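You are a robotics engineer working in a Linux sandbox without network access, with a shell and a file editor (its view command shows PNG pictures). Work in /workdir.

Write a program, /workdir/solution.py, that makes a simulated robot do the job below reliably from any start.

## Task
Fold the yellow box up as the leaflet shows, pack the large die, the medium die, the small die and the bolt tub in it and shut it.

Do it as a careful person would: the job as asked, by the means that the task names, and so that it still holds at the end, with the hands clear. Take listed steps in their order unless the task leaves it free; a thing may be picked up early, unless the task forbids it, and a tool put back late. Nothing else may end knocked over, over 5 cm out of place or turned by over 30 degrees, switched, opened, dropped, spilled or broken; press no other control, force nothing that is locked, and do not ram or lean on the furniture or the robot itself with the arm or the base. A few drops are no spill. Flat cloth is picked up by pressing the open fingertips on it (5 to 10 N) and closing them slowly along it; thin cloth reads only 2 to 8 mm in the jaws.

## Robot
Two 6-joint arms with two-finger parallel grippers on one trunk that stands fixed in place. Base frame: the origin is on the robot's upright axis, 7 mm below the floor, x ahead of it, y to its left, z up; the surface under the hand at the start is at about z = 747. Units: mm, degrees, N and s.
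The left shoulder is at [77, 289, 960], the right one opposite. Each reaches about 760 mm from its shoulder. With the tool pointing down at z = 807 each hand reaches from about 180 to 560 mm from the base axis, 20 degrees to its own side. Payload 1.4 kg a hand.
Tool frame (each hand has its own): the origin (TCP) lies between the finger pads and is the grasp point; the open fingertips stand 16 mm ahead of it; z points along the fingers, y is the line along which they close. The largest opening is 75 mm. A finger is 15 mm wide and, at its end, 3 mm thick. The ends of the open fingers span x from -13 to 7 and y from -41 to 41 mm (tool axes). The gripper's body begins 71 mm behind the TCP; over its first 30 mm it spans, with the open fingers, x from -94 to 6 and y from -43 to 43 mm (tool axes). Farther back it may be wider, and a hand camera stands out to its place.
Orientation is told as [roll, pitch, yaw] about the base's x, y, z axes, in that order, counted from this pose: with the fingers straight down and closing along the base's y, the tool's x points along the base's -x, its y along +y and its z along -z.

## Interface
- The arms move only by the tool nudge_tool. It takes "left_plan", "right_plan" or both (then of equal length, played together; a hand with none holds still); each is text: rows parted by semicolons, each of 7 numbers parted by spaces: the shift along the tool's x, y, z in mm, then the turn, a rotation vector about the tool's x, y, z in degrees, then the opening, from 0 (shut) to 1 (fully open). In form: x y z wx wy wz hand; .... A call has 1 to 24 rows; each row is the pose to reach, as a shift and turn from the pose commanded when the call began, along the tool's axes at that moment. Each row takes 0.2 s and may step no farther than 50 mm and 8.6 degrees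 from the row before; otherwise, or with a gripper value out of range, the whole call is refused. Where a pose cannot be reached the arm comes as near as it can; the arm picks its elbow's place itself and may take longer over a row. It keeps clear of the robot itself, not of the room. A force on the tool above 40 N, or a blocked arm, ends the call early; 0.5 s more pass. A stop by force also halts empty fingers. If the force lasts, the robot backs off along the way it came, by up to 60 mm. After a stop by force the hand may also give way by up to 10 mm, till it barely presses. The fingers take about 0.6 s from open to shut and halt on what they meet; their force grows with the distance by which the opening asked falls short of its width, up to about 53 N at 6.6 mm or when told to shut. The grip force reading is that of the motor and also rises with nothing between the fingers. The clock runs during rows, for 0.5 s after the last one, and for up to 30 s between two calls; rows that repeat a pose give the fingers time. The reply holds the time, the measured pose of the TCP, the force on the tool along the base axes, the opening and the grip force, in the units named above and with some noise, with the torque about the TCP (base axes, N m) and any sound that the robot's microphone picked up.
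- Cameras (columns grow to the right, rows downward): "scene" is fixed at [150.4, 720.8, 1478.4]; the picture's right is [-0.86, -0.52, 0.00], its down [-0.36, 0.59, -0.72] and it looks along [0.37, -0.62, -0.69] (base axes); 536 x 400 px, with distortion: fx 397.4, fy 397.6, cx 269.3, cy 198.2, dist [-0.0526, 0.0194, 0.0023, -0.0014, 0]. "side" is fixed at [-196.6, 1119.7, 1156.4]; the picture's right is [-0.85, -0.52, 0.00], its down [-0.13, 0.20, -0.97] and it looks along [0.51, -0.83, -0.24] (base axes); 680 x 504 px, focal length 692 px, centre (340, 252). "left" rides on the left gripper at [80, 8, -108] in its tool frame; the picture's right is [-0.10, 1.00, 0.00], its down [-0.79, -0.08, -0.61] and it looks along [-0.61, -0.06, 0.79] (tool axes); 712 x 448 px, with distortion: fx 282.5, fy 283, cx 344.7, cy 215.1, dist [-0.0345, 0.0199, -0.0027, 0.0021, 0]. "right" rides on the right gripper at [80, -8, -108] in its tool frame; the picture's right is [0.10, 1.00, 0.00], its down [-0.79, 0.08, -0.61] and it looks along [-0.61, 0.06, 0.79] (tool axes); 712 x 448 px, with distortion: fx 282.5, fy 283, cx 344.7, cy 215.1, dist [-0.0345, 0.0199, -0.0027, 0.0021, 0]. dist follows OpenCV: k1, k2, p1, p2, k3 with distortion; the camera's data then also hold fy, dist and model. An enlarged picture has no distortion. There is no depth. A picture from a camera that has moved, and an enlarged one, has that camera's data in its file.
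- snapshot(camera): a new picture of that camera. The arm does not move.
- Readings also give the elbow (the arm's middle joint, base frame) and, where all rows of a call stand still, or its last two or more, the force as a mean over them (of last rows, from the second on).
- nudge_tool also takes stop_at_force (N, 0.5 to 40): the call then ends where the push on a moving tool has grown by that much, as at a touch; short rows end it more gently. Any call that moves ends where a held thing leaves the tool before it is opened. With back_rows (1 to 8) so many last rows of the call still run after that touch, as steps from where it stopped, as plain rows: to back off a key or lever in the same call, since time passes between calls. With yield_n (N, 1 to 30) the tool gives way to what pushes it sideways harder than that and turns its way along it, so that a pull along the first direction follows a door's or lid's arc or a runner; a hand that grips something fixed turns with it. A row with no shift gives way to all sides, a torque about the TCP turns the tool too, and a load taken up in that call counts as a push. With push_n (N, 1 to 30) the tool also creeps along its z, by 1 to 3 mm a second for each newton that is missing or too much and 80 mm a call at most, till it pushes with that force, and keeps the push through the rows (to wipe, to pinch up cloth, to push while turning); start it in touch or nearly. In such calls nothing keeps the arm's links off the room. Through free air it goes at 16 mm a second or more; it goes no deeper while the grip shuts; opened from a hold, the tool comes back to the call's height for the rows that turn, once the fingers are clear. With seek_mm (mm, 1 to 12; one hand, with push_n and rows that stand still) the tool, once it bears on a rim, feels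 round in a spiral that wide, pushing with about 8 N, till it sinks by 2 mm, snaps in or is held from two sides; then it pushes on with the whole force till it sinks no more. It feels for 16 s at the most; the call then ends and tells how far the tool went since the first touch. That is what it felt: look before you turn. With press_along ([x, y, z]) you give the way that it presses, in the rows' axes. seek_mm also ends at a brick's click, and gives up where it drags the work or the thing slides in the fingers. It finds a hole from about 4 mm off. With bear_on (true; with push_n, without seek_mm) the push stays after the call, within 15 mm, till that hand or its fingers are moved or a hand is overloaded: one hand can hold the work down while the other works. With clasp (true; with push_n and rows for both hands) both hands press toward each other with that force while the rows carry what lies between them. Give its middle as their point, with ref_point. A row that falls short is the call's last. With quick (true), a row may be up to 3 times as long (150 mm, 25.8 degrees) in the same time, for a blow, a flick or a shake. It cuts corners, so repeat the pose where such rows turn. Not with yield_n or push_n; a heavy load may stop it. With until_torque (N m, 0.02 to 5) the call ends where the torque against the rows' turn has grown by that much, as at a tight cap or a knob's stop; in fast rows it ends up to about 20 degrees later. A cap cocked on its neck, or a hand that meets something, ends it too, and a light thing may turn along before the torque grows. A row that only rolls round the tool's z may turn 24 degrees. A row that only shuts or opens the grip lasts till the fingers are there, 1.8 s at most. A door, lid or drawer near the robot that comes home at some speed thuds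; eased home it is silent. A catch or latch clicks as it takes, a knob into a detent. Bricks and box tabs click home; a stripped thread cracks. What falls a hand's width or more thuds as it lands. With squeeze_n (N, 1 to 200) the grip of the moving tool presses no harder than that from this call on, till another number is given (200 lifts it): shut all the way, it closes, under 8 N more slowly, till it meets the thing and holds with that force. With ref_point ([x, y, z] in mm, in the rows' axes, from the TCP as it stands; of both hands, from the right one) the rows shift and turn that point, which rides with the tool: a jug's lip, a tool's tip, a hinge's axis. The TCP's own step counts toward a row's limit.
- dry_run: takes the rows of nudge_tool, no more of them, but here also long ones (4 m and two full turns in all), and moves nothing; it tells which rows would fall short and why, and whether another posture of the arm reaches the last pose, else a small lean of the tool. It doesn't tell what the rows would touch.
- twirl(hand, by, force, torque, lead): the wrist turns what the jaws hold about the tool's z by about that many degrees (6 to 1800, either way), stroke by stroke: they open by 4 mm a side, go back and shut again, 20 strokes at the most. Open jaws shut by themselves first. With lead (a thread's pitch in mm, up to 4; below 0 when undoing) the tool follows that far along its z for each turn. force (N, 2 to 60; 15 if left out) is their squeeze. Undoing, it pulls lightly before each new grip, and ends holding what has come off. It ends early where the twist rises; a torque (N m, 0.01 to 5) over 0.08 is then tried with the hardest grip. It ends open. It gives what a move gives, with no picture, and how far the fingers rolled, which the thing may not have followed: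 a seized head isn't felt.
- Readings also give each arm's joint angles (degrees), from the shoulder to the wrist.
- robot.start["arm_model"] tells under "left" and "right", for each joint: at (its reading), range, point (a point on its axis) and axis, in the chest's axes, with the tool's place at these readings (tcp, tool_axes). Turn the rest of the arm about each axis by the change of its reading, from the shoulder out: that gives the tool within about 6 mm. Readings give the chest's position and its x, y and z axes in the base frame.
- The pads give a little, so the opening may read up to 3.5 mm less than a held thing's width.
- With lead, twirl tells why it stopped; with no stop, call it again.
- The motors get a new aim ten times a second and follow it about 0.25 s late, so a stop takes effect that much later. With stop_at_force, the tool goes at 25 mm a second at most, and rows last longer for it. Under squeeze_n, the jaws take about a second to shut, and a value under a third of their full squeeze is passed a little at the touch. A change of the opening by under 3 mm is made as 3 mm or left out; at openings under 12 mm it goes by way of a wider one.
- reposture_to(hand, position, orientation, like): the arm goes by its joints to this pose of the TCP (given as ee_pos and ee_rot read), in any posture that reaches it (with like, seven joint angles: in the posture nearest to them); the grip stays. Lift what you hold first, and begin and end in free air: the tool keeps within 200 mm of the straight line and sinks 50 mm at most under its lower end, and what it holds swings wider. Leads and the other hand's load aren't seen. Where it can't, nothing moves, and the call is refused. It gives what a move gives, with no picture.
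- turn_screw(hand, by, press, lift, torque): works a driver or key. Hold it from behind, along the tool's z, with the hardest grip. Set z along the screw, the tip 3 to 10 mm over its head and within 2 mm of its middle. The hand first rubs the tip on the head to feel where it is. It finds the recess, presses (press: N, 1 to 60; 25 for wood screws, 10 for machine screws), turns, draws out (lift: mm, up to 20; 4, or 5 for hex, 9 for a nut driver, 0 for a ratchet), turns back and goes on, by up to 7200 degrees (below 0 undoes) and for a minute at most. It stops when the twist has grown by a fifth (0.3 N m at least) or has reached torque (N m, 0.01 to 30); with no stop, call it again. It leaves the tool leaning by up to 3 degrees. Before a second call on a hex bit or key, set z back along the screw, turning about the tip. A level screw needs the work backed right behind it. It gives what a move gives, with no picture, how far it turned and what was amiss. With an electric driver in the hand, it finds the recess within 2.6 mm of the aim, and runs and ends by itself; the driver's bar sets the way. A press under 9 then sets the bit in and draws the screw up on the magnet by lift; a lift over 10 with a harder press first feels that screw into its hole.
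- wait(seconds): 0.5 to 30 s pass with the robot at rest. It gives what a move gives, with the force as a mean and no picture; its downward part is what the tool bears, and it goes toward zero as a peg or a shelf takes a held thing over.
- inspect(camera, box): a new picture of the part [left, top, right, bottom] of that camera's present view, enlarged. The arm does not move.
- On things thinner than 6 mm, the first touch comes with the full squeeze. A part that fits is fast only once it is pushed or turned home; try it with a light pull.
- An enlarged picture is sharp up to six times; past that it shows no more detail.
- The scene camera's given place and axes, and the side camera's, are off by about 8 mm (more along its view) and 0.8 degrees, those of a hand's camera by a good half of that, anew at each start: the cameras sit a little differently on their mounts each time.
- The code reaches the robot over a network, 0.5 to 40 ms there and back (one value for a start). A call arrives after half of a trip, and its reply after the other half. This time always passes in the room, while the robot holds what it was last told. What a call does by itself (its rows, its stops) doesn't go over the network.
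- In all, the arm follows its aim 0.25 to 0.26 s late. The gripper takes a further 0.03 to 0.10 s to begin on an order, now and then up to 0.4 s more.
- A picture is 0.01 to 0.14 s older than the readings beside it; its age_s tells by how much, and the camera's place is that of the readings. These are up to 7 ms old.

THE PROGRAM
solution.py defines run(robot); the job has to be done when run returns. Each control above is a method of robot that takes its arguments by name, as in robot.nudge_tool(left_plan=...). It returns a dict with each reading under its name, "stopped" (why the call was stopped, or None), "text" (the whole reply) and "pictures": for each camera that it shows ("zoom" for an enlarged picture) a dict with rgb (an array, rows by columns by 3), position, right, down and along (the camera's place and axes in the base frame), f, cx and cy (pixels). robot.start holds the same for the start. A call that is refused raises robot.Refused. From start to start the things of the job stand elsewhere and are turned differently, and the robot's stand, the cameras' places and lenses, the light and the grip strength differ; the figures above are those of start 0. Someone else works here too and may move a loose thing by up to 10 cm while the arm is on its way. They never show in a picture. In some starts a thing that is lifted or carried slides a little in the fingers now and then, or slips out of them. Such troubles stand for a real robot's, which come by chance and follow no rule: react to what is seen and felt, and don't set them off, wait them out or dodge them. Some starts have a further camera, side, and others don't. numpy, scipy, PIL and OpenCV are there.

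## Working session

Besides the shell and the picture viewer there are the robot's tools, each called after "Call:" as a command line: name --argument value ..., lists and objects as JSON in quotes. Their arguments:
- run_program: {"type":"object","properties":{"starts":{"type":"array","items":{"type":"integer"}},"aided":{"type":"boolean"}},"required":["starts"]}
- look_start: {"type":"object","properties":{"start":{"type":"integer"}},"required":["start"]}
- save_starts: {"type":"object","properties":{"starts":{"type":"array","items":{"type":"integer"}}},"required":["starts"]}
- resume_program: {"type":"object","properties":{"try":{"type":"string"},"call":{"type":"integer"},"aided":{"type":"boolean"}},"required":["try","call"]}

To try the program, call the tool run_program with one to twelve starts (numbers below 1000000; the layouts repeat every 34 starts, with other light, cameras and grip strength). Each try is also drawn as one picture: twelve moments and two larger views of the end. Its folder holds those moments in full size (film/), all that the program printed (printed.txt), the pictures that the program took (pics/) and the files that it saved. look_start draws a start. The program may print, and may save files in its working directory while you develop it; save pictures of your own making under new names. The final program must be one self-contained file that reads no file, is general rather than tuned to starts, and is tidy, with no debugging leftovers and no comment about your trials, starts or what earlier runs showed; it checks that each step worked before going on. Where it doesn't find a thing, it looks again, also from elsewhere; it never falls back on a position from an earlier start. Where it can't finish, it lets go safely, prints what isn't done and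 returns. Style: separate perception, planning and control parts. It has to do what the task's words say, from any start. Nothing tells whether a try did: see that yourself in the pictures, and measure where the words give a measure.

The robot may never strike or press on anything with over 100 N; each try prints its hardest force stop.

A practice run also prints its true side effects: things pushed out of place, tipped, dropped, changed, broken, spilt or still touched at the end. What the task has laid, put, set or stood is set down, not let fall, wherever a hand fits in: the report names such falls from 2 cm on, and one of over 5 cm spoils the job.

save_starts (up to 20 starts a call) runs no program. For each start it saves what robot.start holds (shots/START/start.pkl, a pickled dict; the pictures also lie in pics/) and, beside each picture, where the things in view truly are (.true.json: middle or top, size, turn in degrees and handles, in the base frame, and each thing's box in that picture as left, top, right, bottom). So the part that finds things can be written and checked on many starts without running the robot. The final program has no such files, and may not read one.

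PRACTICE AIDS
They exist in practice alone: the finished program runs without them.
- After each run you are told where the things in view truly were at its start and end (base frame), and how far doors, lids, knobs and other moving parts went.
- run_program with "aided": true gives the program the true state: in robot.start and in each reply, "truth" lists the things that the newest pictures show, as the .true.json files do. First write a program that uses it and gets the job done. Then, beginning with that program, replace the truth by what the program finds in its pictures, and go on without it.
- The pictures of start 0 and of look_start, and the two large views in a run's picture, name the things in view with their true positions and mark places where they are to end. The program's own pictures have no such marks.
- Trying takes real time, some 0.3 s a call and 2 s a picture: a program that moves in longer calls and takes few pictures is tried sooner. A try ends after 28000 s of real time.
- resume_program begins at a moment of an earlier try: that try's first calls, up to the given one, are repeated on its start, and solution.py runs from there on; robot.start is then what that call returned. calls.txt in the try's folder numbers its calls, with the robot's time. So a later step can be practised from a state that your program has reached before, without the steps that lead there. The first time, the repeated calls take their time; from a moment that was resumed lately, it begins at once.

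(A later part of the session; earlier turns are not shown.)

```bash
cd /workdir && grep -h "^mount" runs/1[23]*/dev.txt | sort -u | head -50; cat src/folding.py
```

```text
mount left False [0. 0. 0.]
mount left True [ 0.  -2.3  5.4]
mount left True [ 0.3 -1.6  1.2]
mount left True [ 0.3 -1.6  1.3]
mount left True [ 2.  -0.4 -4.1]
mount left True [ 4.   2.2 -2.3]
mount left True [-0.3  1.6 -2.8]
mount left True [-2.  -1.4  2.4]
mount left True [-2.2  2.   2.7]
mount left True [-2.8  0.2  5.5]
mount left True [-2.9 -1.2  1.6]
mount left True [-3.6 -5.2  1.4]
mount left True [-3.7 -3.6  0.3]
mount left True [-3.8 -3.6  0.2]
mount left True [-3.9  1.   8.5]
mount left True [-4.  -7.2  2.3]
mount left True [-4.4 -3.5  6.2]
mount left True [-5.4 -4.1  3.6]
mount left True [-5.5 -2.1 -0.5]
mount left True [-7.5 -2.9  5.7]
mount left True [-7.7  4.2  0.4]
mount left True [-7.7  4.2  0.5]
mount right True [ 0.2 -5.6  2.9]
mount right True [ 2.  -0.9  1.3]
mount right True [ 3.8 -0.  -2.9]
mount right True [ 4.9  0.4 -0.6]
mount right True [ 5.4  0.8 -1.3]
mount right True [ 5.6 -1.7 -4.3]
mount right True [-0.2 -2.2 -3.1]
mount right True [-0.4  0.8  1.1]
mount right True [-0.4  0.8  1.2]
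mount right True [-0.6 -6.8  2.1]
mount right True [-1.   2.9  0. ]
mount right True [-1.   2.9  0.1]
mount right True [-1.   3.   0.1]
mount right True [-1.1  1.  -4.4]
mount right True [-1.4 -2.5  8.6]
mount right True [-1.5 -2.2 -1.4]
mount right True [-1.5 -2.2 -1.5]
mount right True [-1.6  1.6 -0.4]
mount right True [-2.3  1.3  6.3]
mount right True [-4.  -0.9  4.1]
mount right True [-4.4  1.8  0.4]
mount right True [-4.5  5.4  3.2]
mount right True [-4.5  5.4  3.3]
PRESS = 24.0


def span(length, foothold, angle, lean):
    """Jaw width that holds a panel at an angle while the inner fingertip stands at the foothold inside its crease."""
    if angle <= 90 + lean:
        return foothold * cosd(lean) + length * cosd(angle - lean) + CARD / 2
    return foothold * cosd(lean) - (foothold * sind(lean) * sind(angle - 90 - lean) - CARD / 2) / cosd(angle - 90 - lean)


def nip_rim(rig, arm, hinge, foothold, closed):
    """Takes a flat panel between the fingertips, the outer one against its rim. Gives the hand's lean.

    The outer tip is set on the table, the hand rolls till the inner one bears, and the jaws close as the outer one is unloaded."""
    def rolled(lean, width, over=0.0, press=PRESS, **more):
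        return hinge.step((-foothold, max(CARD, -width * sind(lean)) - CARD / 2 + over), lean, width, -1, (0, -press), **more)

    def inner_share():
        force = hinge.frame[:3, :3].T @ arm.force
        return 0.5 + (hinge.frame[:3, 1] @ arm.torque * 1000 + TIP[2] * force[0]) / max(force[2], 8) / arm.opening

    width = closed + 6
    rig.go({arm: rolled(-7, width, 10, 0)}, 120)
    rig.settle(arm, tolerance=2, rounds=2)
    rig.go({arm: [rolled(-7, width, -1, 0), rolled(-7, width, 0, 0.7 * PRESS, bearing=1), rolled(-5, width, bearing=0)]}, 25)
    for lean in np.arange(-4.5, 2, 0.45):
        if inner_share() > 0.3:
            break
        rig.go({arm: rolled(lean, width, bearing=0)})
    rig.go({arm: [rolled(np.interp(k, [3, 13], [lean - 0.45, lean + 0.35]), np.interp(k, [0, 6], [width, closed]),
                         jaws=closed - 14, bearing=0) for k in range(14)]}, squeeze_n=13)
    return lean + 0.35


def bend(bench, way, goal):
    """Bends a panel up with one hand: one fingertip pins the card inside the crease, the other draws the rim up and over."""
    rig, arm, hinge = bench.rig, way.arm, way.hinge.on(bench.box)
    length, angle = LENGTHS[hinge.name], max(bench.box.folds[hinge.name], 0)
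    rim, rise, foothold = length * cosd(angle) + CARD / 2, length * sind(angle), foothold_for(hinge.name, angle)
    lean, width = np.interp(angle, [FLAT, 20, 60, 90], [-1, 1, 2, 15]), min(JAWS, foothold + rim + 12)

    def stand(lean, width, height=CARD / 2, press=PRESS, **more):
        """The waypoint with the inner fingertip at its foothold; the hand leans less where its reach is short."""
        steps = [hinge.step((-foothold, height), lean * share, width, -1, (0, -press), **more) for share in np.linspace(1, 0.6, 7)]
        return min(steps, key=lambda step: max(arm.solve(step.T)[1], 2))

    bench.travel(arm, stand(lean, width, rise + 30).T, width)
    if angle < FLAT:
        lean = nip_rim(rig, arm, hinge, foothold, foothold + rim)
        foothold = np.clip(arm.opening + 3 - rim, 8, foothold)
    else:
        rig.go({arm: stand(lean, width, max(9, rise + 4), 0)}, 120)
        rig.settle(arm, tolerance=2, rounds=2)
        rig.go({arm: [stand(lean, width, 7, 0), stand(lean, width, -2, 0, speed=25), stand(lean, width, -1, speed=25)]}, 70)
        rig.go({arm: [stand(lean - 0.3, width - less, jaws=max(0, foothold + rim - 14), bearing=-0.3) for less in (2, 4, 6, 7, 7, 7)]},
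               squeeze_n=13)
    bite, least, path = max(CARD / 2, length * sind(angle - lean) - foothold * sind(lean)), 0, []
    for lean in np.linspace(lean, way.lean, 8)[1:]:
        lifted = (bite + foothold * sind(lean)) / length
        least = max(0, span(length, foothold, min(goal, 168), lean))
        width = max(least, span(length, foothold, lean + (np.degrees(np.arcsin(lifted)) if lifted < 0.85 else 90), lean))
        path.append(stand(lean, width, jaws=max(least - 4 * (lifted < 0.7), width - 10), speed=18 if angle + lean < 18 else None))
    if lifted > 0.7:
        path += [stand(lean, narrower) for narrower in np.linspace(width, least, 6)[1:]]
    arm.gauge()
    rig.go({arm: path}, 60)
    reached = goal if lifted > 0.7 else lean + np.degrees(np.arcsin(lifted))
    if reached > 175 and arm.opening < least + 12 and foothold > length + 3:
        rig.go({arm: [stand(20, 18), stand(6, 18, bearing=0), stand(6, 18, bearing=0), stand(25, 18)]}, 70)
        lean = 25
    easing = [stand(lean, wider, press=press, jaws=wider + 3)
              for wider, press in zip(np.linspace(arm.opening, 72, 6), np.linspace(PRESS, 0, 6))]
    rig.go({arm: easing + [stand(lean, JAWS, 20, 0), stand(0, JAWS, length + 15, 0)]}, 90, squeeze_n=200)
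    bench.box = bench.box.folded({hinge.name: max(angle, springs_back_to(reached))})
    bench.observe([arm], {hinge.name: (angle - 10, 110)})
    if bench.box.folds[hinge.name] < min(angle + 3, STEEP):
        way.cost += 2


def turn_ear(bench, way, name):
    """Takes an ear by its faces and turns it in against its wall."""
    rig, arm, box = bench.rig, way.arm, bench.box
    start, side = box.folds[name], box.folds[PANELS[name][0]]
    heading = start + way.lead

    def grip(angle):
        return box.pose @ ear_grip(name, np.interp(angle, [start, start + 50], [side, 89]), angle, heading, way.flip)

    width = 30 + way.lead / 3
    bench.travel(arm, above(grip(start), 36), width)
    rig.settle(arm, tolerance=2)
    rig.go({arm: grip(start)}, 50)
    rig.go({arm: [Step(grip(heading), 4), Step(grip(heading), 0), grip(heading), grip(heading)]}, 40, squeeze_n=20)
    rest = max(heading, min(way.goal, springs_back_to(way.goal) + 16))
    rig.go({arm: [grip(angle) for angle in np.linspace(heading, way.goal, 14)[1:]]}, 100)
    rig.go({arm: [grip(angle) for angle in np.linspace(way.goal, rest, 6)[1:]]
            + [Step(grip(rest), wider) for wider in (10, 20, 30)] + [above(grip(rest), 45)]}, 90, squeeze_n=200)
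    bench.box = box.folded({name: springs_back_to(way.goal)})
    bench.observe([arm], {name: (start - 20, 115)})


def on_inner_wall(front, top, inner, along):
    """A place on the inner wall, so far from its crease, seen from the front wall's crease."""
    return WALL * ray(front) + TOP * ray(front + top) + along * ray(front + top + inner)


def raise_front(bench, way):
    """A finger pad takes the front wall up against the ears; a rim that lies flat is held by pushing hard at it."""
    rig, arm, hinge = bench.rig, way.arm, way.hinge.on(bench.box)
    rim = on_inner_wall(*(bench.box.folds[name] for name in ("front", "top", "inner")), INNER)
    flat = rim[1] < 10
    reach, start = np.linalg.norm(rim), 0 if flat else np.degrees(np.arctan2(rim[1], rim[0]))
    bite = CARD / 2 if flat else np.interp(rim[1], (10, 14, 22, 38), (10, 14, 15, 24))

    def at_rim(angle, off=(0, 0), push=0.0, lift=0.0):
        risen = np.interp(angle, [np.clip(start, 45, 70), 86], [0, 1])
        place = (reach - 20 * risen) * ray(angle) + off - (1 - risen) * bite * ray(76)
        return hinge.step(place, -10 if flat else -15, 24, 1, lift * ray(angle + 90) - push * ray(angle))

    bench.travel(arm, at_rim(start, (10, 40)).T, 24)
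    rig.go({arm: at_rim(start, (10, 8 if rim[1] < 22 else 0))}, 70)
    rig.settle(arm, tolerance=2.5, rounds=2)
    pressing = [((7, 0), 0, -6), ((0, 0), 18, -6), ((0, 0), 18, -14)] if flat else [((0, 0), 5, -1)]
    rig.go({arm: [at_rim(start, *step) for step in [((10, 0),), *pressing]]}, 25)
    pushes = (18, 11, 7, 1) if flat else (6, 4, 1, 1)
    rig.go({arm: [at_rim(angle, push=np.interp(angle, (12, 32, 60, 86), pushes), lift=min((angle - start) / 14, 3.3))
                  for angle in np.linspace(start, 94, 10)]}, 30)
    rig.go({arm: [at_rim(84, lift=2), hinge.step((60, 90), -12, 24, 1), hinge.step((75, 115), -12, 24, 1)]}, 70)
    bench.box = bench.box.folded({"front": 44})
    bench.observe([arm], {"front": (-3, 65), "top": (-5, 80)})


def on_face(hinge, folds, along, lean, width, force=(0, 0), off=(0, 0)):
    """The waypoint with the inner fingertip on the inner wall, at these angles of the front wall's three creases."""
    return hinge.step(on_inner_wall(*folds, along) - CARD * ray(sum(folds) + 90) + off, lean, width, -1, force)


def lay_over(bench, arm, hinge, start):
    """One fingertip pushes the front wall upright and its inner wall on over the ears.

    It presses near the crease, so that the wall's top folds first, and draws outward, so that the wall does not jam the ears."""
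    along, lean = (np.interp(sum(start[1:]), [35, 55], ends) for ends in ([21, 30], [-25, -15]))
    rig, clear, width = bench.rig, 18 * ray(sum(start) - 90), along + 17
    bench.travel(arm, on_face(hinge, start, along, lean, width, off=clear + [14, 36]).T, width)
    rig.go({arm: on_face(hinge, start, along, lean, width, off=clear)}, 70)
    rig.settle(arm, tolerance=2)
    rising = zip(np.linspace(start, np.maximum(start + [0, 4, 2], (88, 30, 4)), 6), np.linspace(lean, -15, 6), np.linspace(0, 4, 6))
    rig.go({arm: [on_face(hinge, folds, along, lean, width, push * ray(sum(folds) + 90)) for folds, lean, push in rising]}, 45)
    folding = [(48, (-3, -9)), (62, (1, -12)), (78, (2, -15)), (90, (4, -19)), (90, (4, -19))]
    with suppress(Hindered):
        rig.go({arm: [on_face(hinge, (90, top, max(8, start[2])), along, -15, width, force)
                      for top, force in folding if top > min(start[1] + 8, 70)]}, 35)


def lay_over_again(bench, arm, hinge, start):
    """Where the inner wall is bent over already, the outer finger stands the front wall up before the inner one presses."""
    def behind(front, width=JAWS, push=0.0):
        return hinge.step(38 * ray(front) + CARD / 2 * ray(front - 90), -22, width, 1, push * ray(front + 90))

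    rig, outside = bench.rig, hinge.hand(WALL * ray(start[0]) + [9, -10], -22, JAWS / 2)
    bench.travel(arm, above(outside, 50), JAWS)
    rig.settle(arm, tolerance=2)
    rig.go({arm: [outside] + [behind(front, push=push) for front, push in np.linspace((start[0], 0), (90, 7), 4)]}, 45)
    if hinge.place_of(arm, 1)[0][1] < WALL:
        rig.go({arm: [behind(90, 42, 7), on_face(hinge, (90, 92, 45), 33, 0, 38, (-2, -9))]}, 30)


def roll_front(bench, way):
    """Rolls the inner wall down over the ears and locks its tabs in the floor."""
    rig, arm, hinge = bench.rig, way.arm, way.hinge.on(bench.box)
    start = np.array([bench.box.folds[name] for name in ("front", "top", "inner")])
    rig.heard = ""
    (lay_over if sum(start[1:]) < 115 else lay_over_again)(bench, arm, hinge, start)
    bench.note("rolling", arm)
    if (hinge.place_of(arm, -1)[0] < (0, 32)).all():
        lock_tabs(bench, arm, hinge)
    else:
        rig.go({arm: [arm.pose, hinge.step((0, 80), -10, 50), hinge.step((40, 115), 0, 50)]}, 50)
    bench.observe([arm], {} if rig.clicked else {"front": (0, 92), "top": (0, 185)})


def lock_tabs(bench, arm, hinge):
    """Pinches the double wall with the hand leaning out and rolls it upright, so that the inner pad drives the tabs home."""
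    def astride(lean, width, down=0):
        return hinge.step((20 * sind(lean) - TOP / 2, 16), lean, width, force=(0, -down))

    rig = bench.rig
    rig.go({arm: astride(-10, 28 if hinge.place_of(arm, 1)[0][1] > 8 else arm.opening)}, 30)
    for more in (0, 0, 0, 3, 3, 6, 6, 9, 9):
        last, more = rig.clicked, more * (not rig.clicked)
        rig.go({arm: astride(-16 - more, 28 + more)}, 40)
        rig.set_grip({arm: 0})
        rig.go({arm: [astride(lean, 0, 10 + more) for lean in (-8, -8, -3, -3, 3 + more, 3 + more)]}, 30)
        bench.note("pinched", arm)
        missed = arm.opening < 2 * CARD
        rig.go({arm: [astride(0, 0, 3), astride(0, 13, 3), astride(0, 26)]}, 40)
        if last or missed:
            break
    rig.go({arm: [astride(0, 32), above(astride(0, 32).T, 70)]}, 60)
    if not missed:
        bench.box = bench.box.folded(dict.fromkeys(LOCKED, 90))


def lift_lid(bench, way, goal=62.0):
    """Takes the flap by its faces and lifts the lid and the back wall off the table."""
    rig, arm, box = bench.rig, way.arm, bench.box
    start, rest = box.folds["back"], springs_back_to(goal)
    bench.travel(arm, flap_grip(way.hinge, box, start, 60), 30)
    rig.settle(arm, tolerance=2)
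    rig.go({arm: flap_grip(way.hinge, box, start)}, 50)
    rig.set_grip({arm: 0}, squeeze_n=25)
    rig.go({arm: [flap_grip(way.hinge, box, back) for back in np.linspace(start, goal, 8)[1:]]}, 80)
    bench.note("lifted", arm)
    rig.go({arm: [flap_grip(way.hinge, box, back) for back in np.linspace(goal, rest, 4)[1:]]
            + [Step(flap_grip(way.hinge, box, rest), width) for width in (10, 20, 30)] + [flap_grip(way.hinge, box, rest, 70)]},
           80, squeeze_n=200)
    bench.box = box.folded({"back": rest - 8})
    bench.observe([arm], {"back": (0, 60), "lid": (-15, 45), "flap": (20, 90)})


def on_lid(hinge, back, lid, along, lean=-40, force=(0, 0)):
    """The waypoint with shut fingers on the lid's outer face, so far from its crease."""
    return hinge.step(under_lid(back, lid, along), lean, 4, -1, force, jaws=0)


def raise_back_wall(bench, way, goal):
    """Shut fingers behind the lid push till the back wall stands. Gives their path, the lid's angle and their place on it."""
    hinge, back, lid = way.hinge.on(bench.box), bench.box.folds["back"], bench.box.folds["lid"]
    along, give = (108, 25) if lid < 22 else (25, 4)
    touch = under_lid(back, lid, along)
    outside = np.array([max(under_lid(back, lid, LID)[0], touch[0]) + 30, touch[1] - 6])
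    bench.travel(way.arm, hinge.hand(outside + [10, 50], -40), 0)
    arc = [on_lid(hinge, back + share * (goal - back), lid + share * give, along) for share in np.linspace(0, 1, 8)]
    bench.rig.go({way.arm: [hinge.hand(outside, -40)] + arc}, 60)
    return arc, lid + give, along


def push_lid_up(bench, way):
    """Creases the back wall, so that the lid stays up."""
    arc = raise_back_wall(bench, way, 85)[0]
    bench.note("pushed", way.arm)
    bench.rig.go({way.arm: arc[:1:-1] + [way.hinge.on(bench.box).hand(under_lid(35, 0, LID + 25), -40)]}, 90)
    bench.box = bench.box.folded({"back": 35, "lid": 7})
    bench.observe([way.arm], {"back": (10, 80), "lid": (-15, 45)})


def relocate(bench, way, target):
    """Carries the box by a wall."""
    rig, arm, start = bench.rig, way.arm, bench.box.pose
    hold, hover = way.keys
    bench.make_way(arm, np.array([start @ hold, target @ hold]))
    bench.travel(arm, start @ hover, way.opening)
    rig.settle(arm, tolerance=2)
    rig.go({arm: start @ hold}, 60)
    rig.set_grip({arm: 0}, squeeze_n=28)
    rig.go({arm: [above(blend(start, target, share) @ hold, 7) for share in np.linspace(0, 1, 5)]}, 70, squeeze_n=200)
    rig.settle(arm, tolerance=3)
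    bench.box = bench.box.moved(target)
    rig.go({arm: [Step(target @ hold, speed=30)] + [Step(target @ hold, way.opening)] * 3 + [target @ hover]}, 80)
    bench.observe([arm], {})
```

```bash
cd /workdir && cat src/job.py src/packing.py
```

```text
COST_LIMITS = (7, 15, 40)
SHUT, AJAR = 5.0, 14.0


class Task:
    """One step of the job: the least angles that it has to leave, the plans by which it can be done, and the move that does it.

    The tasks that it needs have to be still in order whenever it is begun."""

    def __init__(self, label, least, plans, act, tries, needs=()):
        self.label, self.least, self.plans, self.act, self.tries, self.needs = label, least, plans, act, tries, needs
        self.leeway = 0

    def done(self, folds):
        """A crease that has been folded far enough, or as far as it will go, may sag a little."""
        lack = max(angle - folds[name] for name, angle in self.least.items())
        if lack < 0 or not self.tries:
            self.leeway = 4 if self.tries else 9
        return lack < self.leeway


def folding_stages(bench):
    """The leaflet's steps in their order; the tasks within a stage may be done in any order."""
    arms, rig = bench.rig.arms, bench.rig

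    def task(label, least, move, act, tries, needs=()):
        return Task(label, least, lambda folds: [[move]], partial(act, bench), tries, needs)

    def crease(name, goal, enough):
        low, steep = (bending(arms, name, steepest) for steepest in (STEEP, 90))
        return Task(name, {name: enough}, lambda folds: [[low if folds[name] < STEEP else steep]], partial(bend, bench, goal=goal), 12)

    def ear(name, enough):
        return Task(name, {name: enough}, lambda folds: ear_plans(arms, name, folds[name]), partial(turn_ear, bench, name=name), 7)

    front_ears = [ear("near_front_ear", 77), ear("far_front_ear", 77)]
    back_ears = [ear("near_back_ear", 85), ear("far_back_ear", 85)]
    return [
        [crease("near_side", 168, 81), crease("far_side", 168, 81)],
        front_ears + back_ears,
        [task("front", {"front": 25}, front_raising(rig.right), raise_front, 7, front_ears)],
        [task("roll", {"front": 84, "roll": 165}, front_rolling(rig.right), roll_front, 7, front_ears)],
        [crease("near_wing", 180, 90), crease("far_wing", 180, 90), crease("flap", 108, 50)],
        [task("lid", {"back": 14}, lid_lifting(arms), lift_lid, 4, back_ears)],
        [task("back", {"back": 28}, lid_pushing(rig.left), push_lid_up, 4)],
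    ]


def perform(bench, task, way, pin):
    """Does one move, with the other hand pinning the box or out of the way."""
    task.tries -= 1
    if pin is None:
        bench.make_way(way.arm, bench.box.pose @ way.keys)
    else:
        bench.pin(pin)
        bench.glance()
    try:
        task.act(way)
    except Hindered:
        way.cost += 3
        raise
    bench.unpin()


def bring_in_reach(bench, choices, later=()):
    """Of some tasks, each given by its plans, the number of the easiest with its way and pin, if one is in reach.

    Otherwise the box is shifted or an item cleared out of its way, and None is given."""
    room, arms = bench.room, bench.rig.arms
    options = [(k, *best_start(room, bench.box, plans, arms)) for k, plans in enumerate(choices)]
    *best, cost = min(options, key=lambda option: option[-1])
    for limit in COST_LIMITS:
        if cost < limit:
            return best
        if limit == COST_LIMITS[0]:
            with suppress(GiveUp):
                bench.find()
        if berth := best_berth(room, bench.box, arms, choices, later, limit):
            return relocate(bench, *berth)
        if limit > COST_LIMITS[0] and (item := item_in_the_way(room, bench.box, arms, choices, limit)):
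            return transfer(bench, item, way_aside(bench, item))
    raise GiveUp("the box cannot be brought within reach")


def persist(bench, step, tries):
    """Repeats a step till it tells that nothing is left to do; after a hindrance the hands let go and all is looked at anew."""
    hindered = False
    for _ in range(tries):
        try:
            if hindered:
                bench.let_go()
                bench.examine(LID_RANGES if bench.box.folds["back"] > 10 else {})
                bench.find()
            hindered = False
            if step():
                return True
        except Hindered as trouble:
            print("Trying again:", trouble)
            hindered = True
    return False


def fold_next(bench, stage, later):
    """Does one move for the easiest open task of a stage; tells whether the cameras show none to be open."""
    if len(stage) > 1 and all(task.done(bench.box.folds) for task in stage):
        bench.examine()
    folds = bench.box.folds
    left = [task for task in stage if not task.done(folds)]
    if undone := [need for task in left for need in task.needs if not need.done(folds)]:
        left, later = undone, left + later
    for task in left:
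        if not task.tries:
            raise GiveUp(f"the {task.label} does not fold")
    if left and (easiest := bring_in_reach(bench, *([task.plans(folds) for task in tasks] for tasks in (left, later)))):
        perform(bench, left[easiest[0]], *easiest[1:])
    return not left


def last_moves(rig):
    return [lid_lowering(rig.left), flap_tucking(rig.right), stowing(rig.right)]


def pack_next(bench):
    """Packs the first item that is not in the box; tells whether a last look shows them all in it."""
    left = [item for item in bench.room.items if not is_packed(bench.box, item)]
    if len(left) == len(bench.room.items) and not bring_in_reach(bench, [[last_moves(bench.rig)]]):
        return False
    if left:
        pack(bench, left[0])
    else:
        bench.find()
    bench.glance([bench.rig.right])
    return not left and all(is_packed(bench.box, item) for item in bench.room.items)


def shut_next(bench):
    """Shuts the lid unless the cameras show it shut, and tells whether they do. One that is just ajar is only pressed."""
    if lid_gap(bench.box) > SHUT:
        lowering, tucking = (best_way(bench.room, bench.box, move, bench.rig.arms)[0] for move in last_moves(bench.rig)[:2])
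        if lid_gap(bench.box) > AJAR:
            shut_lid(bench, lowering, tucking)
        else:
            bench.travel(lowering.arm, on_lid(lowering.hinge.on(bench.box), 90, 62, 100, -35).T, 0)
            press_home(bench, lowering)
    return lid_gap(bench.box) <= SHUT


def lid_gap(box):
    """By how many degrees the lid is short of shut."""
    return max(180 - box.folds["back"] - box.folds["lid"], 86 - box.folds["back"])


def do_job(bench):
    bench.survey()
    stages = folding_stages(bench)
    for k, stage in enumerate(stages):
        if not persist(bench, partial(fold_next, bench, stage, sum(stages[k + 1:], [])), 12 + 14 * len(stage)):
            raise GiveUp("the box is not folded up")
    if not persist(bench, partial(pack_next, bench), 26):
        raise GiveUp("the box is not packed")
    if not persist(bench, partial(shut_next, bench), 4):
        raise GiveUp("the lid does not stay shut")


def run(robot):
    bench = Bench(robot)
    try:
        do_job(bench)
        print("The box is folded, packed and shut.")
    except (GiveUp, Hindered, robot.Refused) as trouble:
        print("Not done:", trouble)
        with suppress(robot.Refused):
            bench.let_go()
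    for arm in bench.rig.arms:
        with suppress(Hindered, robot.Refused):
            bench.park(arm)
LID_RANGES = {"back": (10, 92), "lid": (-10, 98)}


def take_up(bench, item, way):
    """Finds an item close by, grips it and lifts it."""
    rig, arm, grip = bench.rig, way.arm, way.keys[0]
    bench.make_way(arm, way.keys)
    bench.travel(arm, grip @ APPROACH, way.opening)
    rig.settle(arm, tolerance=3)
    seen_at, likeness = sight(item, bench.eyes.from_hand(arm), bench.box)
    if likeness < ITEM_SEEN or np.linalg.norm(seen_at - item.place) > 22:
        raise Hindered(f"the {item.name} is not where it was")
    grip = pose(p=seen_at - item.place) @ grip
    rig.go({arm: [grip @ APPROACH, grip @ pose(p=(0, 0, -10))]}, 60)
    rig.settle(arm, tolerance=2)
    rig.go({arm: grip}, 40)
    rig.set_grip({arm: 0}, squeeze_n=25 if item.lidded else 45)
    check_hold(arm, item)
    item.place = None
    rig.go({arm: Step(arm.pose_at(raised(arm, grip, bench.room.level + 50)), force=(0, 0, item.weight))}, 80)
    check_hold(arm, item)


def check_hold(arm, item):
    if arm.opening < item.radius or arm.squeeze < 10:
        raise Hindered(f"the {item.name} is not in the hand")


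def set_down(bench, item, way):
    """Carries the held item to its place, stands it there and looks whether it does stand."""
    rig, arm, release = bench.rig, way.arm, way.keys[1]
    bench.travel(arm, above(release, OVER_WALL), weight=item.weight)
    rig.settle(arm, tolerance=2)
    check_hold(arm, item)
    rig.go({arm: [Step(above(release, 8), force=(0, 0, item.weight)), Step(release, force=(0, 0, -3), speed=15)]}, 50)
    check_hold(arm, item)
    rig.go({arm: [Step(release, arm.opening + 12)] * 3 + [above(release, OVER_WALL)]}, 70, squeeze_n=200)
    rig.set_grip({arm: 1})
    item.place, likeness, _ = pinpoint(item, way.place, [bench.eyes.from_hand(arm)], bench.box)
    if likeness < ITEM_SEEN:
        bench.find()


def transfer(bench, item, way):
    if way.cost > OUT_OF_REACH:
        raise GiveUp(f"the {item.name} is out of reach")
    try:
        take_up(bench, item, way)
        set_down(bench, item, way)
    except Hindered:
        item.failures[way.arm, way.tilt] += 1
        raise


def way_aside(bench, item):
    """The way to stand an item on a free part of the table that is easy to reach."""
    return best_transfer(bench.room, bench.box, bench.rig.arms, item, free_places(bench.room, bench.box, bench.rig.right, item))


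def is_packed(box, item):
    return panel_at(apply(inv(box.pose), item.place[None])[:, :2])[0] == 0


def pack(bench, item):
    """Puts an item into a free corner of the box; one that stands too far off is first brought nearer."""
    way = best_transfer(bench.room, bench.box, bench.rig.arms, item, free_corners(bench.room, bench.box, item))
    if way.cost > 12 and not item.fetched and (aside := way_aside(bench, item)).cost < way.cost - 6:
        way, item.fetched = aside, True
    transfer(bench, item, way)


def on_flap(hinge, lid, flap, along, deeper=0.0, force=(0, 0)):
    """The waypoint, seen from the front wall's crease, with shut fingers on the flap of the lowered lid."""
    place = [-2 * FLOOR_HALF - deeper, WALL] + LID * ray(90 - lid) + along * ray(90 - lid - flap)
    return hinge.step(place, -40, 0, force=force)


def tuck_flap(bench, lowering, tucking, deeper):
    """One hand pushes the flap in and the other lowers the lid. Tells whether that sank so far that the flap must be inside."""
    rig, upper, lower = bench.rig, lowering.arm, tucking.arm
    bench.glance([lower], {"lid": (50, 75)})
    hinge, front = lowering.hinge.on(bench.box), tucking.hinge.on(bench.box)
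    lid, flap = bench.box.folds["back"] + bench.box.folds["lid"] - 90, bench.box.folds["flap"]
    misread = hinge.place_of(upper)[0][1] - under_lid(90, lid, 95)[1]
    rig.go({lower: on_flap(front, lid, flap - 28, 36)})
    rig.settle(lower, tolerance=2)
    rig.go({lower: [on_flap(front, lid, angle, 31, more, 2 * ray(-lid - angle)) for angle, more in np.linspace((flap, 0), (113, deeper), 5)]}, 30)
    bench.note("tucked", lower)
    for press in (4, 8):
        rig.go({upper: on_lid(hinge, 90, 80, 95, -35, (-1, -press)), lower: on_flap(front, 80, 108, 15, deeper, (-2, -press / 4))}, 20)
        bench.note("lowered", upper)
        if hinge.place_of(upper)[0][1] - np.clip(misread, -5, 5) < under_lid(90, 78, 95)[1]:
            return True
    rig.go({upper: on_lid(hinge, 90, 64, 95, -35),
            lower: [on_flap(front, 64, *place) for place in ((113, 20, deeper), (70, 34), (flap - 28, 65))]}, 30)
    return False


def shut_lid(bench, lowering, tucking):
    """One hand lowers the lid, the other tucks its flap in behind the front wall, and the first presses it home."""
    rig, upper, lower = bench.rig, lowering.arm, tucking.arm
    bench.make_way(upper, bench.box.pose @ lowering.keys)
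    _, lid, along = raise_back_wall(bench, lowering, 92)
    hinge = lowering.hinge.on(bench.box)
    rig.go({upper: [on_lid(hinge, 90, *stage, -35) for stage in np.linspace((lid, along), (66, 95), 6)[1:]]}, 50)
    rig.settle(upper, tolerance=2)
    bench.box = bench.box.folded({"back": 90, "lid": 66, "flap": min(bench.box.folds["flap"], 56)})
    bench.travel(lower, on_flap(tucking.hinge.on(bench.box), 66, bench.box.folds["flap"] - 28, 65).T, 0)
    if not any(tuck_flap(bench, lowering, tucking, deeper) for deeper in (6, 11, 16)):
        raise Hindered("the flap does not go in")
    rig.go({lower: [tucking.hinge.on(bench.box).hand(place, -40) for place in ((8, 64), (60, 100))]}, 50)
    press_home(bench, lowering)


def press_home(bench, lowering):
    """Presses the lid down, lets go, and looks after a while whether it has stayed there."""
    rig, arm, hinge = bench.rig, lowering.arm, lowering.hinge.on(bench.box)
    rig.go({arm: [on_lid(hinge, 90, 90, 100, -35, (0, -4)), on_lid(hinge, 90, 92, 100, -35, (0, -8))]}, 30)
    bench.note("home", arm)
    rig.go({arm: [on_lid(hinge, 90, angle, 100, -35) for angle in (90, 70, 50, 20)]}, 50)
    bench.box = bench.box.folded({"back": 88, "lid": 91, "flap": 88, "near_wing": 92, "far_wing": 92})
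    rig.take(rig.robot.wait(seconds=5))
    bench.observe(rig.arms, LID_RANGES)
```

```bash
cd /workdir && cat src/ways.py
```

```text
LENGTHS = {"near_side": 48.2, "far_side": 48.2, "near_wing": 40.1, "far_wing": 40.1, "flap": 40.0}
FLOOR_HALF, WALL, TOP, INNER, LID = 71.5, 48.1, 6.8, 46.3, 133.1
PIN_FORCE = 22.0
FLAT, STEEP = 5.0, 50.0
SLANTS = (0, -10, 10, -20, 20)
EAR_GOALS = {"front": 164.0, "back": 174.0}


def ray(degrees):
    return np.array([cosd(degrees), sind(degrees)])


class Way:
    """A way for an arm to do a move: tool poses in the box frame that it has to reach, and places that it presses on."""

    def __init__(self, arm, keys=(), opening=JAWS, cost=0.0, presses=((0, 0, 0),), **details):
        self.arm, self.keys, self.opening, self.cost, self.presses = arm, np.array(keys), opening, cost, np.array(presses)
        self.__dict__.update(details)


class Hinge:
    """The plane across a crease, with places as (outward, up) from the crease, and a hand whose jaws close in it."""

    def __init__(self, name, along, flip, slant, box=Box(np.eye(4))):
        parent, point, axis, _ = PANELS[name]
        axis = np.array([*axis, 0.0])
        axes = np.array([np.cross([0, 0, 1], axis), -axis, [0, 0, 1]]).T
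        self.frame = box.panels[parent] @ pose(axes, [*point, CARD / 2] + np.abs(axis) * along)
        self.name, self.along, self.flip, self.slant = name, along, flip, slant

    def on(self, box):
        return Hinge(self.name, self.along, self.flip, self.slant, box)

    def hand(self, place, lean, outward=0.0):
        """The tool pose that leans inward so much and has the point so far outward of its fingertips' middle at a place."""
        closing = np.array([cosd(lean), 0, sind(lean)])
        y, z = self.flip * closing, rot(closing, self.slant) @ [closing[2], 0, -closing[0]]
        tips = np.array([place[0], 0, place[1] + 6 * abs(sind(self.slant))]) - outward * closing
        return self.frame @ poses_of(np.array([np.cross(y, z), y, z]).T, tips)

    def step(self, place, lean, width, finger=0, force=(0, 0), bearing=None, jaws=None, speed=None):
        """A waypoint with the inner (-1) or outer (1) fingertip at a place; that one, or the bearing one, exerts a force."""
        at = TIP + [0, self.flip * (finger if bearing is None else bearing) * width / 2, 0]
        return Step(self.hand(place, lean, finger * width / 2), width if jaws is None else jaws,
                    self.frame[:3, :3] @ [force[0], 0, force[1]], speed, at)

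    def point(self, outward):
        return apply(self.frame, (outward, 0, 0))

    def place_of(self, arm, finger=0):
        """Where a fingertip is, and the hand's lean."""
        T = inv(self.frame) @ arm.pose
        place = apply(T, TIP + [0, self.flip * finger * arm.opening / 2, 0])
        return place[[0, 2]], np.degrees(np.arctan2(self.flip * T[2, 1], self.flip * T[0, 1]))


def hinges(name, alongs, slants):
    """The hinges at these places along a crease, the first being the best, each with its cost."""
    return [(Hinge(name, along, flip, slant), abs(along - alongs[0]) / 100 + (slant / 15) ** 2)
            for along, flip, slant in product(alongs, (1, -1), slants)]


class Move:
    """The ways to do one move, and where the other hand may pin the box meanwhile, with the shapes that the box takes."""

    def __init__(self, ways, pins=None, shapes=({},)):
        self.ways, self.pins, self.shapes = ways, pins, shapes


def pins_at(places):
    """All tool poses, with their costs, that put shut fingers on the flat card at one of these places (x, y, cost)."""
    places = np.array(places, float)
    tips = np.c_[places[:, :2], np.full(len(places), CARD)] + np.abs(ATTITUDES[::2, None, 2, :1]) * [0, 0, 6]
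    return Way(None, poses_of(ATTITUDES[::2, None], tips).reshape(-1, 4, 4), 0, ((TILTS[::2, None] / 30) ** 2 + places[:, 2]).ravel())


def scraping(box, way, touched):
    """Cost of the hand's coming near standing panels other than those that it is to touch."""
    hand = hand_balls(way.opening, way.arm.hand)
    return shortfall(box.clearance((placed(box.pose @ way.keys, hand[:, :3]), hand[:, 3]), touched).min(), 18, 6)


def foothold_for(name, angle):
    """How far inside its crease a fingertip stands while the other one takes a panel that stands at this angle."""
    length = LENGTHS[name]
    return min(24 if angle < FLAT else length + 5, JAWS - length * cosd(angle) - CARD / 2 - 7.5)


def bending(arms, name, steepest):
    """Ways to bend a panel that stands at up to this angle; a low one may be begun with less lean where the reach is short."""
    ways, alongs = [], (200, 184, 216) if "wing" in name else (0, -40, 40)
    for (hinge, cost), arm, lean in product(hinges(name, alongs, SLANTS), arms, (35, 28) if steepest <= STEEP else [35]):
        keys = [((-20, 50), 0, -37), ((-20, 0), -7, -37), ((-20, 0), lean, -30), ((-foothold_for(name, steepest), 0), lean, -30)]
        ways.append(Way(arm, [hinge.hand(*key) for key in keys], JAWS, cost + 35 - lean,
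                        [hinge.point(-20), hinge.point(LENGTHS[name] + 4)], hinge=hinge, lean=lean))
    return Move(ways)


def springs_back_to(angle):
    return 0.61 * angle - 8


def ear_grip(name, side, angle, heading, flip):
    """The tool pose in the box frame with the jaws round an ear from above; they may be turned farther than the ear."""
    wall = PANELS[name][0]
    across, along = np.sign(PANELS[wall][1][0]), np.sign(PANELS[name][1][1])
    x, z = np.array([0, flip * along, 0]), np.array([-across, 0, 0])
    ear, jaws = panel_poses({wall: side, name: angle})[name], panel_poses({wall: 89, name: max(angle, heading)})[name]
    return poses_of(jaws[:3, :3] @ np.array([x, np.cross(z, x), z]).T, apply(ear, (across * 114.5, along * 109, CARD / 2)),
                    TIP - [3, 0, 0])


def ear_turning(arms, name, start, goal):
    ways = []
    for flip, lead in product((1, -1), (0, 24, 48)):
        first = ear_grip(name, 76, start, start + lead, flip)
        keys = [above(first, 45), first] + [ear_grip(name, 89, angle, 0, flip) for angle in np.arange(goal, start + lead, -24)]
        ways += [Way(arm, keys, 20, (lead / 40) ** 2, flip=flip, lead=lead, goal=goal) for arm in arms]
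    return Move(ways, pins_at([(x, y, 0) for x in (-55, 0, 55) for y in (-152, 0, 160, 225)]))


def ear_plans(arms, name, start):
    """An ear is turned in one go, or in two with a new grip between them."""
    last = EAR_GOALS[name.split("_")[1]]
    return [[ear_turning(arms, name, start, last)]] + [
        [ear_turning(arms, name, start, goal), ear_turning(arms, name, springs_back_to(goal), last)]
        for goal in (102, 126, 150) if springs_back_to(goal) > start + 12]


FRONT_PINS = pins_at([(x, y, cost) for x in (-45, 0, 45) for y, cost in ((15, 0), (42, 0.4), (100, 6))] + [(0, 58, 1.2)])


def front_raising(arm):
    keys = [((112, 50), -13, 12), ((110, 0), -13, 12), ((-6, 81), -12, 12), ((52, 25), -10), ((80, 85), -12, 12)]
    return Move([Way(arm, [hinge.hand(*key) for key in keys], 24, cost, [hinge.point(0), hinge.point(105)], hinge=hinge)
                 for hinge, cost in hinges("front", (0, -15, 15), SLANTS)], FRONT_PINS)


def front_rolling(arm):
    keys = [((72, 42), -25, -19), ((86, 78), -25, -19), ((-30, 55), -15, -19), ((-9, 14), -16), ((-3, 14), 3), ((-3, 80), 0)]
    return Move([Way(arm, [hinge.hand(*key) for key in keys], 50, 2 * cost, hinge=hinge)
                 for hinge, cost in hinges("front", (0, -20, 20), SLANTS)], FRONT_PINS, [{"front": 90, "top": 70}])


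def flap_grip(hinge, box, back, height=22):
    """The tool pose that holds the flap by its faces with the back wall raised so far; the flap gives a little."""
    flap = box.folds["flap"] - back / 3
    return hinge.on(box.folded({"back": back})).hand(height * ray(flap), flap - 90)


def lid_lifting(arms):
    box = Box(np.eye(4), {"flap": 58})
    ways = [Way(arm, [flap_grip(hinge, box, *key) for key in ((0, 60), (0, 22), (30, 22), (62, 22), (25, 70))], 30, cost, hinge=hinge)
            for hinge, cost in hinges("flap", (0, -40, 40), (0, -12, 12, -24, 24)) for arm in arms]
    return Move(ways, pins_at([(x, y, 0) for x in (-45, 0, 45) for y in (-35, -10)]), [{"back": 62, "lid": 20}])


def under_lid(back, lid, along):
    """The place on the lid's outer face so far from its crease, seen from the back wall's crease."""
    return WALL * ray(back) + along * ray(back + lid) - CARD / 2 * ray(back + lid + 90)


def lid_pushing(arm):
    keys = [(215, 95), (205, 38), under_lid(16, 0, 108), under_lid(55, 15, 110), under_lid(90, 25, 105)]
    ways = [Way(arm, [hinge.hand(key, -40) for key in keys], 0, cost, hinge=hinge)
            for hinge, cost in hinges("back", (0, -35, 35), (0, -12, 12, -24, 24))]
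    return Move(ways, pins_at([(x, y, 0) for x in (-45, 0, 45) for y in (-35, -22, -10)]), [{"back": 84, "lid": lid} for lid in (0, 25)])


def lid_lowering(arm):
    keys = [((175, 85), -40), ((185, 140), -40), (under_lid(70, 15, 105), -40), (under_lid(90, 66, 95), -35), (under_lid(90, 92, 100), -35)]
    return Move([Way(arm, [hinge.hand(*key) for key in keys], 0, cost, hinge=hinge)
                 for hinge, cost in hinges("back", (0, -25, 25), (0, -12, 12, -24, 24))])


def flap_tucking(arm):
    return Move([Way(arm, [hinge.hand(place, -40) for place in ((58, 100), (-22, 72), (-14, 56))], 0, cost, hinge=hinge)
                 for hinge, cost in hinges("front", (0, -25, 25), (0, -12, 12, -24, 24))])


HAND_CORNERS = np.array([[80, 0, -120, 17], [-80, -40, -65, 18], [-80, 40, -65, 18], [-10, -50, -50, 12], [-10, 50, -50, 12],
                         [0, -38, 12, 4], [0, 38, 12, 4], [-43, 0, -175, 28]], float)


def carrying(arms, box):
    """Ways to take the box elsewhere by a standing wall."""
    ways = []
    walls = ["front"] if box.folds["front"] > 80 else []
    for name in walls + [side for side in ("near_side", "far_side") if box.folds[side] > STEEP]:
        wall = box.folds[name]
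        for (hinge, cost), arm in product(hinges(name, (0, -35, 35), (0, -15, 15, -30, 30)), arms):
            keys = [hinge.hand(height * ray(wall) - [3.4 * (name == "front"), 0], max(wall - 90, -22)) for height in (24, 70)]
            ways.append(Way(arm, keys, 35, cost / 2))
            ways[-1].cost += scraping(box, ways[-1], [*carried_by(name), "near_front_ear", "far_front_ear"] if name == "front" else [name])
    return Move(ways)


def placed(poses, points):
    """These points as each of the poses carries them."""
    return np.asarray(points) @ np.swapaxes(poses[..., :3, :3], -1, -2) + poses[..., None, :3, 3]


def rough_cost(room, arm, poses):
    """Cost of tool poses, with only the hand's corners checked for room."""
    corners = placed(poses, HAND_CORNERS[:, :3]), HAND_CORNERS[:, 3]
    return strain(arm, arm.angles(poses)) + shortfall(trunk_clearance(corners), 24, 10) + shortfall(room.clearance(corners), 16, 7)


class Estimates:
    """Quick estimates of what the ways to do a move cost with the box at each of many poses."""

    def __init__(self, room, box_poses):
        self.room, self.box_poses, self.known = room, box_poses, {}

    def of_pose(self, arm, key):
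        label = (arm.hand, key.round(2).tobytes())
        if label not in self.known:
            self.known[label] = rough_cost(self.room, arm, self.box_poses @ key)
        return self.known[label]

    def of_way(self, way):
        overhang = np.minimum(shortfall(self.room.support(placed(self.box_poses, way.presses)), 18, 8), [60, 4][:len(way.presses)])
        return way.cost + np.max([self.of_pose(way.arm, key) for key in way.keys], 0) + overhang.sum(1)

    def of_move(self, move):
        return np.array([self.of_way(way) for way in move.ways])

    def of_task(self, plans):
        return np.min([sum(self.of_move(move).min(0) + 0.5 for move in plan) for plan in plans], 0)


def best_pin(room, box, move, way, arm):
    """The way in which an arm best pins the box while the other works that way."""
    poses = move.pins.keys
    q = arm.angles(box.pose @ poses)
    cost = move.pins.cost + shortfall(room.support(apply(box.pose, tip_of(poses))), 25, 8)
    hovers = box.pose @ poses @ pose(p=(0, 0, -60))
    cost += np.maximum(rough_cost(room, arm, box.pose @ poses), rough_cost(room, arm, hovers))
    work = way.arm.angles(box.pose @ way.keys)
    kept = np.argsort(cost)[:1200]
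    kept = kept[cost[kept] < cost.min() + 12]
    (centres, radii), (work_centres, work_radii) = arm_balls(arm, q[kept], 0), arm_balls(way.arm, work, way.opening)
    gaps = clearance((centres[:, ::3], radii[::3]), (work_centres[:, ::3], work_radii[::3]))
    cost[kept] += shortfall(room.clearance((centres, radii)), 16, 7)
    for shape in move.shapes:
        cost[kept] += shortfall(box.folded(shape).clearance((centres[:, :68:2], radii[:68:2])), 19, 6)
    kept = kept[np.argsort(cost[kept] + shortfall(gaps, 85, 25))[:40]]
    cost = cost[kept] + shortfall(arm_clearance(arm, q[kept], 0, way.arm, work, way.opening), 62, 20)
    pressing = np.array([angles + arm.give(angles, np.eye(6)[2] * -PIN_FORCE) for angles in q[kept]])
    cost += shortfall(trunk_clearance(arm_balls(arm, pressing, 0, as_read=True)), 24, 8)
    return Way(arm, [poses[kept[cost.argmin()]]], 0, cost.min())


def best_way(room, box, move, arms):
    """The way in which a move is best done with the box where it lies, the other hand's pin if any, and the cost."""
    rough = Estimates(room, box.pose[None]).of_move(move)[:, 0]
    best = (None, None, np.inf)
    for k in np.argsort(rough)[:5]:
        way, pin = move.ways[k], None
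        cost = rough[k] + crowding(room, way.arm, way.arm.angles(box.pose @ way.keys), way.opening).max()
        if move.pins and cost < min(best[2] - 1, 100):
            pin = best_pin(room, box, move, way, arms[way.arm is arms[0]])
            cost += pin.cost
        if cost < best[2] and (pin or not move.pins):
            best = (way, pin, cost)
    return best


def best_start(room, box, plans, arms):
    """Of the plans for a task, the way and the pin for the first move of the cheapest, and that plan's cost."""
    estimates, best = Estimates(room, box.pose[None]), (None, None, np.inf)
    for rough, k in sorted((estimates.of_task([plan])[0], k) for k, plan in enumerate(plans)):
        if rough < min(best[2] - 1, 100):
            found = [best_way(room, box, move, arms) for move in plans[k]]
            best = min(best, (*found[0][:2], sum(cost + 0.5 for _, _, cost in found)), key=lambda option: option[2])
    return best


def berths(room, box):
    """Poses to which the box can be slid past the things on the table, and where the table bears it."""
    start = np.array([*box.pose[:3, 3], yaw_of(box.pose)])
    ends = np.array(list(product(range(310, 540, 15), range(-60, 330, 20), [start[2]], range(-40, 61, 10))))
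    body = apply(inv(box.pose), box.points())[::7]
    bearing = np.array([(0, 0, 0), (0, -60, 0), (30, 170, 0), (70, body[:, 1].min(), 0), (60, body[:, 1].max(), 0)])
    gap_now, support_now = room.distance(apply(box.pose, body)).min(), room.support(apply(box.pose, bearing))
    for share in (1, 0.75, 0.5, 0.25):
        poses = np.array([level_pose(*place) for place in start + share * (ends - start)]).reshape(-1, 4, 4)
        free = room.distance(placed(poses, body)).min(1) >= min(16, gap_now - 3 + 12 * share)
        ends = ends[free & (room.support(placed(poses, bearing)) >= np.minimum([58, 30, 20, 0, 0], support_now - 6)).all(1)]
    return np.array([level_pose(*place) for place in [start, *ends]])


def best_berth(room, box, arms, open_tasks, later_tasks, limit):
    """Where to take the box so that an open task, and as many others as can be, are in reach: pose and way, or None."""
    carry = carrying(arms, box)
    if not carry.ways:
        return None
    poses = berths(room, box)
    estimates = Estimates(room, poses)
    carries = estimates.of_move(carry)
    carries = carries + carries[:, :1]
    now = np.array([estimates.of_task(plans) for plans in open_tasks])
    total = carries.min(0) / 2 + 2 * np.minimum(now, limit + 3).sum(0) + np.linalg.norm(poses[:, :3, 3] - box.pose[:3, 3], axis=1) / 200
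    total += sum(np.minimum(estimates.of_task(plans), limit + 3) for plans in later_tasks) / 2
    total[(now.min(0) > 0.7 * limit) | (carries.min(0) > 2 * limit)] = np.inf
    for _ in range(40):
        k = total.argmin()
        if np.isinf(total[k]):
            return None
        if any(best_start(room, box.moved(poses[k]), open_tasks[j], arms)[2] < 0.8 * limit for j in np.argsort(now[:, k])[:2]):
            return carry.ways[carries[:, k].argmin()], poses[k]
        total[np.linalg.norm(poses[:, :3, 3] - poses[k, :3, 3], axis=1) + 1.5 * np.abs(yaw_of(poses) - yaw_of(poses[k])) < 32] = np.inf
    return None


def item_in_the_way(room, box, arms, open_tasks, limit):
    """The item nearest to the box of the fewest that have to go for an open task to come in reach, or None."""
    items = sorted(room.items, key=lambda item: np.linalg.norm(box.points() - item.place, axis=1).min())
    cleared = copy(room)
    for gone in [[item] for item in items] + [items[:2], items[:3]]:
        cleared.items = [item for item in items if item not in gone]
        if (any(best_start(cleared, box, plans, arms)[2] < limit for plans in open_tasks)
                or best_berth(cleared, box, arms, open_tasks, [], limit)):
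            return gone[0]
    return None


GRIP_TILTS = np.arange(-50, 51, 10)
GRIP_ATTITUDES = np.array([[rot("z", heading) @ rot("y", tilt) @ TOOL_DOWN for heading in range(0, 360, 10)] for tilt in GRIP_TILTS])
GRIP_POINT, GRIP_HEIGHT, GRIP_ROOM, OVER_WALL = np.array([-2.0, 0.0, 6.0]), 19.0, 26.0, 56.0
APPROACH, OUT_OF_REACH = pose(p=(0, 0, -52)), 450.0
CORNERS = np.array([(x, y, CARD) for y in (28, -22) for x in (37, -37)])


def grips_at(room, box, arm, item, place, play):
    """Tool poses, by tilt and heading, with the jaws round an item at a place and so much wider than it, and their costs."""
    poses = poses_of(GRIP_ATTITUDES, place + [0, 0, GRIP_HEIGHT], GRIP_POINT)
    q = arm.angles(poses)
    centres, radii = balls = arm_balls(arm, q, 2 * item.radius + play)
    cost = strain(arm, q) + strain(arm, arm.angles(poses @ APPROACH)) + (GRIP_TILTS[:, None] / 20) ** 2
    cost += shortfall(trunk_clearance(balls), 24, 10) + shortfall((centres[..., 2] - radii)[..., radii > 7].min(-1) - room.level, 18, 6)
    return poses, cost + shortfall(np.minimum(room.clearance(balls, item), box.clearance(balls)), 12, 5)


def best_transfer(room, box, arms, item, places):
    """The best way to take an item to one of the places; its keys are the tool poses at the item and at the place."""
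    options = []
    for arm in arms:
        grips, grip_costs = grips_at(room, box, arm, item, item.place, GRIP_ROOM)
        for rank, place in enumerate(places):
            releases, costs = grips_at(room, box, arm, item, place, 10)
            costs += strain(arm, arm.angles(above(releases, OVER_WALL)))
            total = grip_costs.min(1) + costs.min(1) + rank + [3 * item.failures[arm, tilt] for tilt in GRIP_TILTS]
            tilt = total.argmin()
            keys = grips[tilt, grip_costs[tilt].argmin()], releases[tilt, costs[tilt].argmin()]
            options.append(Way(arm, keys, min(2 * item.radius + GRIP_ROOM, JAWS), total[tilt], place=place, tilt=GRIP_TILTS[tilt]))
    if not options:
        raise GiveUp(f"there is no free place for the {item.name}")
    return min(options, key=lambda way: way.cost)


def free_corners(room, box, item):
    """The places in the box that have room for an item: its corners or, failing those, the roomiest other place."""
    corners = apply(box.pose, CORNERS)
    others = apply(box.pose, square(48, 4) * [1, 0.6, 1] + [0, 2, CARD])
    corners = corners[room.distance(corners, item) > item.radius + 2]
    return corners if len(corners) else others[[room.distance(others, item).argmax()]]


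def free_places(room, box, arm, item):
    """Places on the table, the handiest for an arm first, with room round them."""
    places = room.places(40)[::7]
    from_box = cKDTree(box.points()[:, :2]).query(places[:, :2])[0]
    places = places[(room.distance(places + [0, 0, 10], item) > 55) & (from_box > 75)]
    return places[np.argsort(np.linalg.norm(places - arm.chain.points[0] - [380, 0, 0], axis=1))[:24:3]]


def stowing(arm):
    """Upright ways to reach each corner of the box."""
    return Move([Way(arm, poses_of(R, np.vstack([CORNERS + [0, 0, 8], CORNERS + [0, 0, 8 + OVER_WALL]])), 55)
                 for R in GRIP_ATTITUDES[GRIP_TILTS == 0][0, 9::18]])
```

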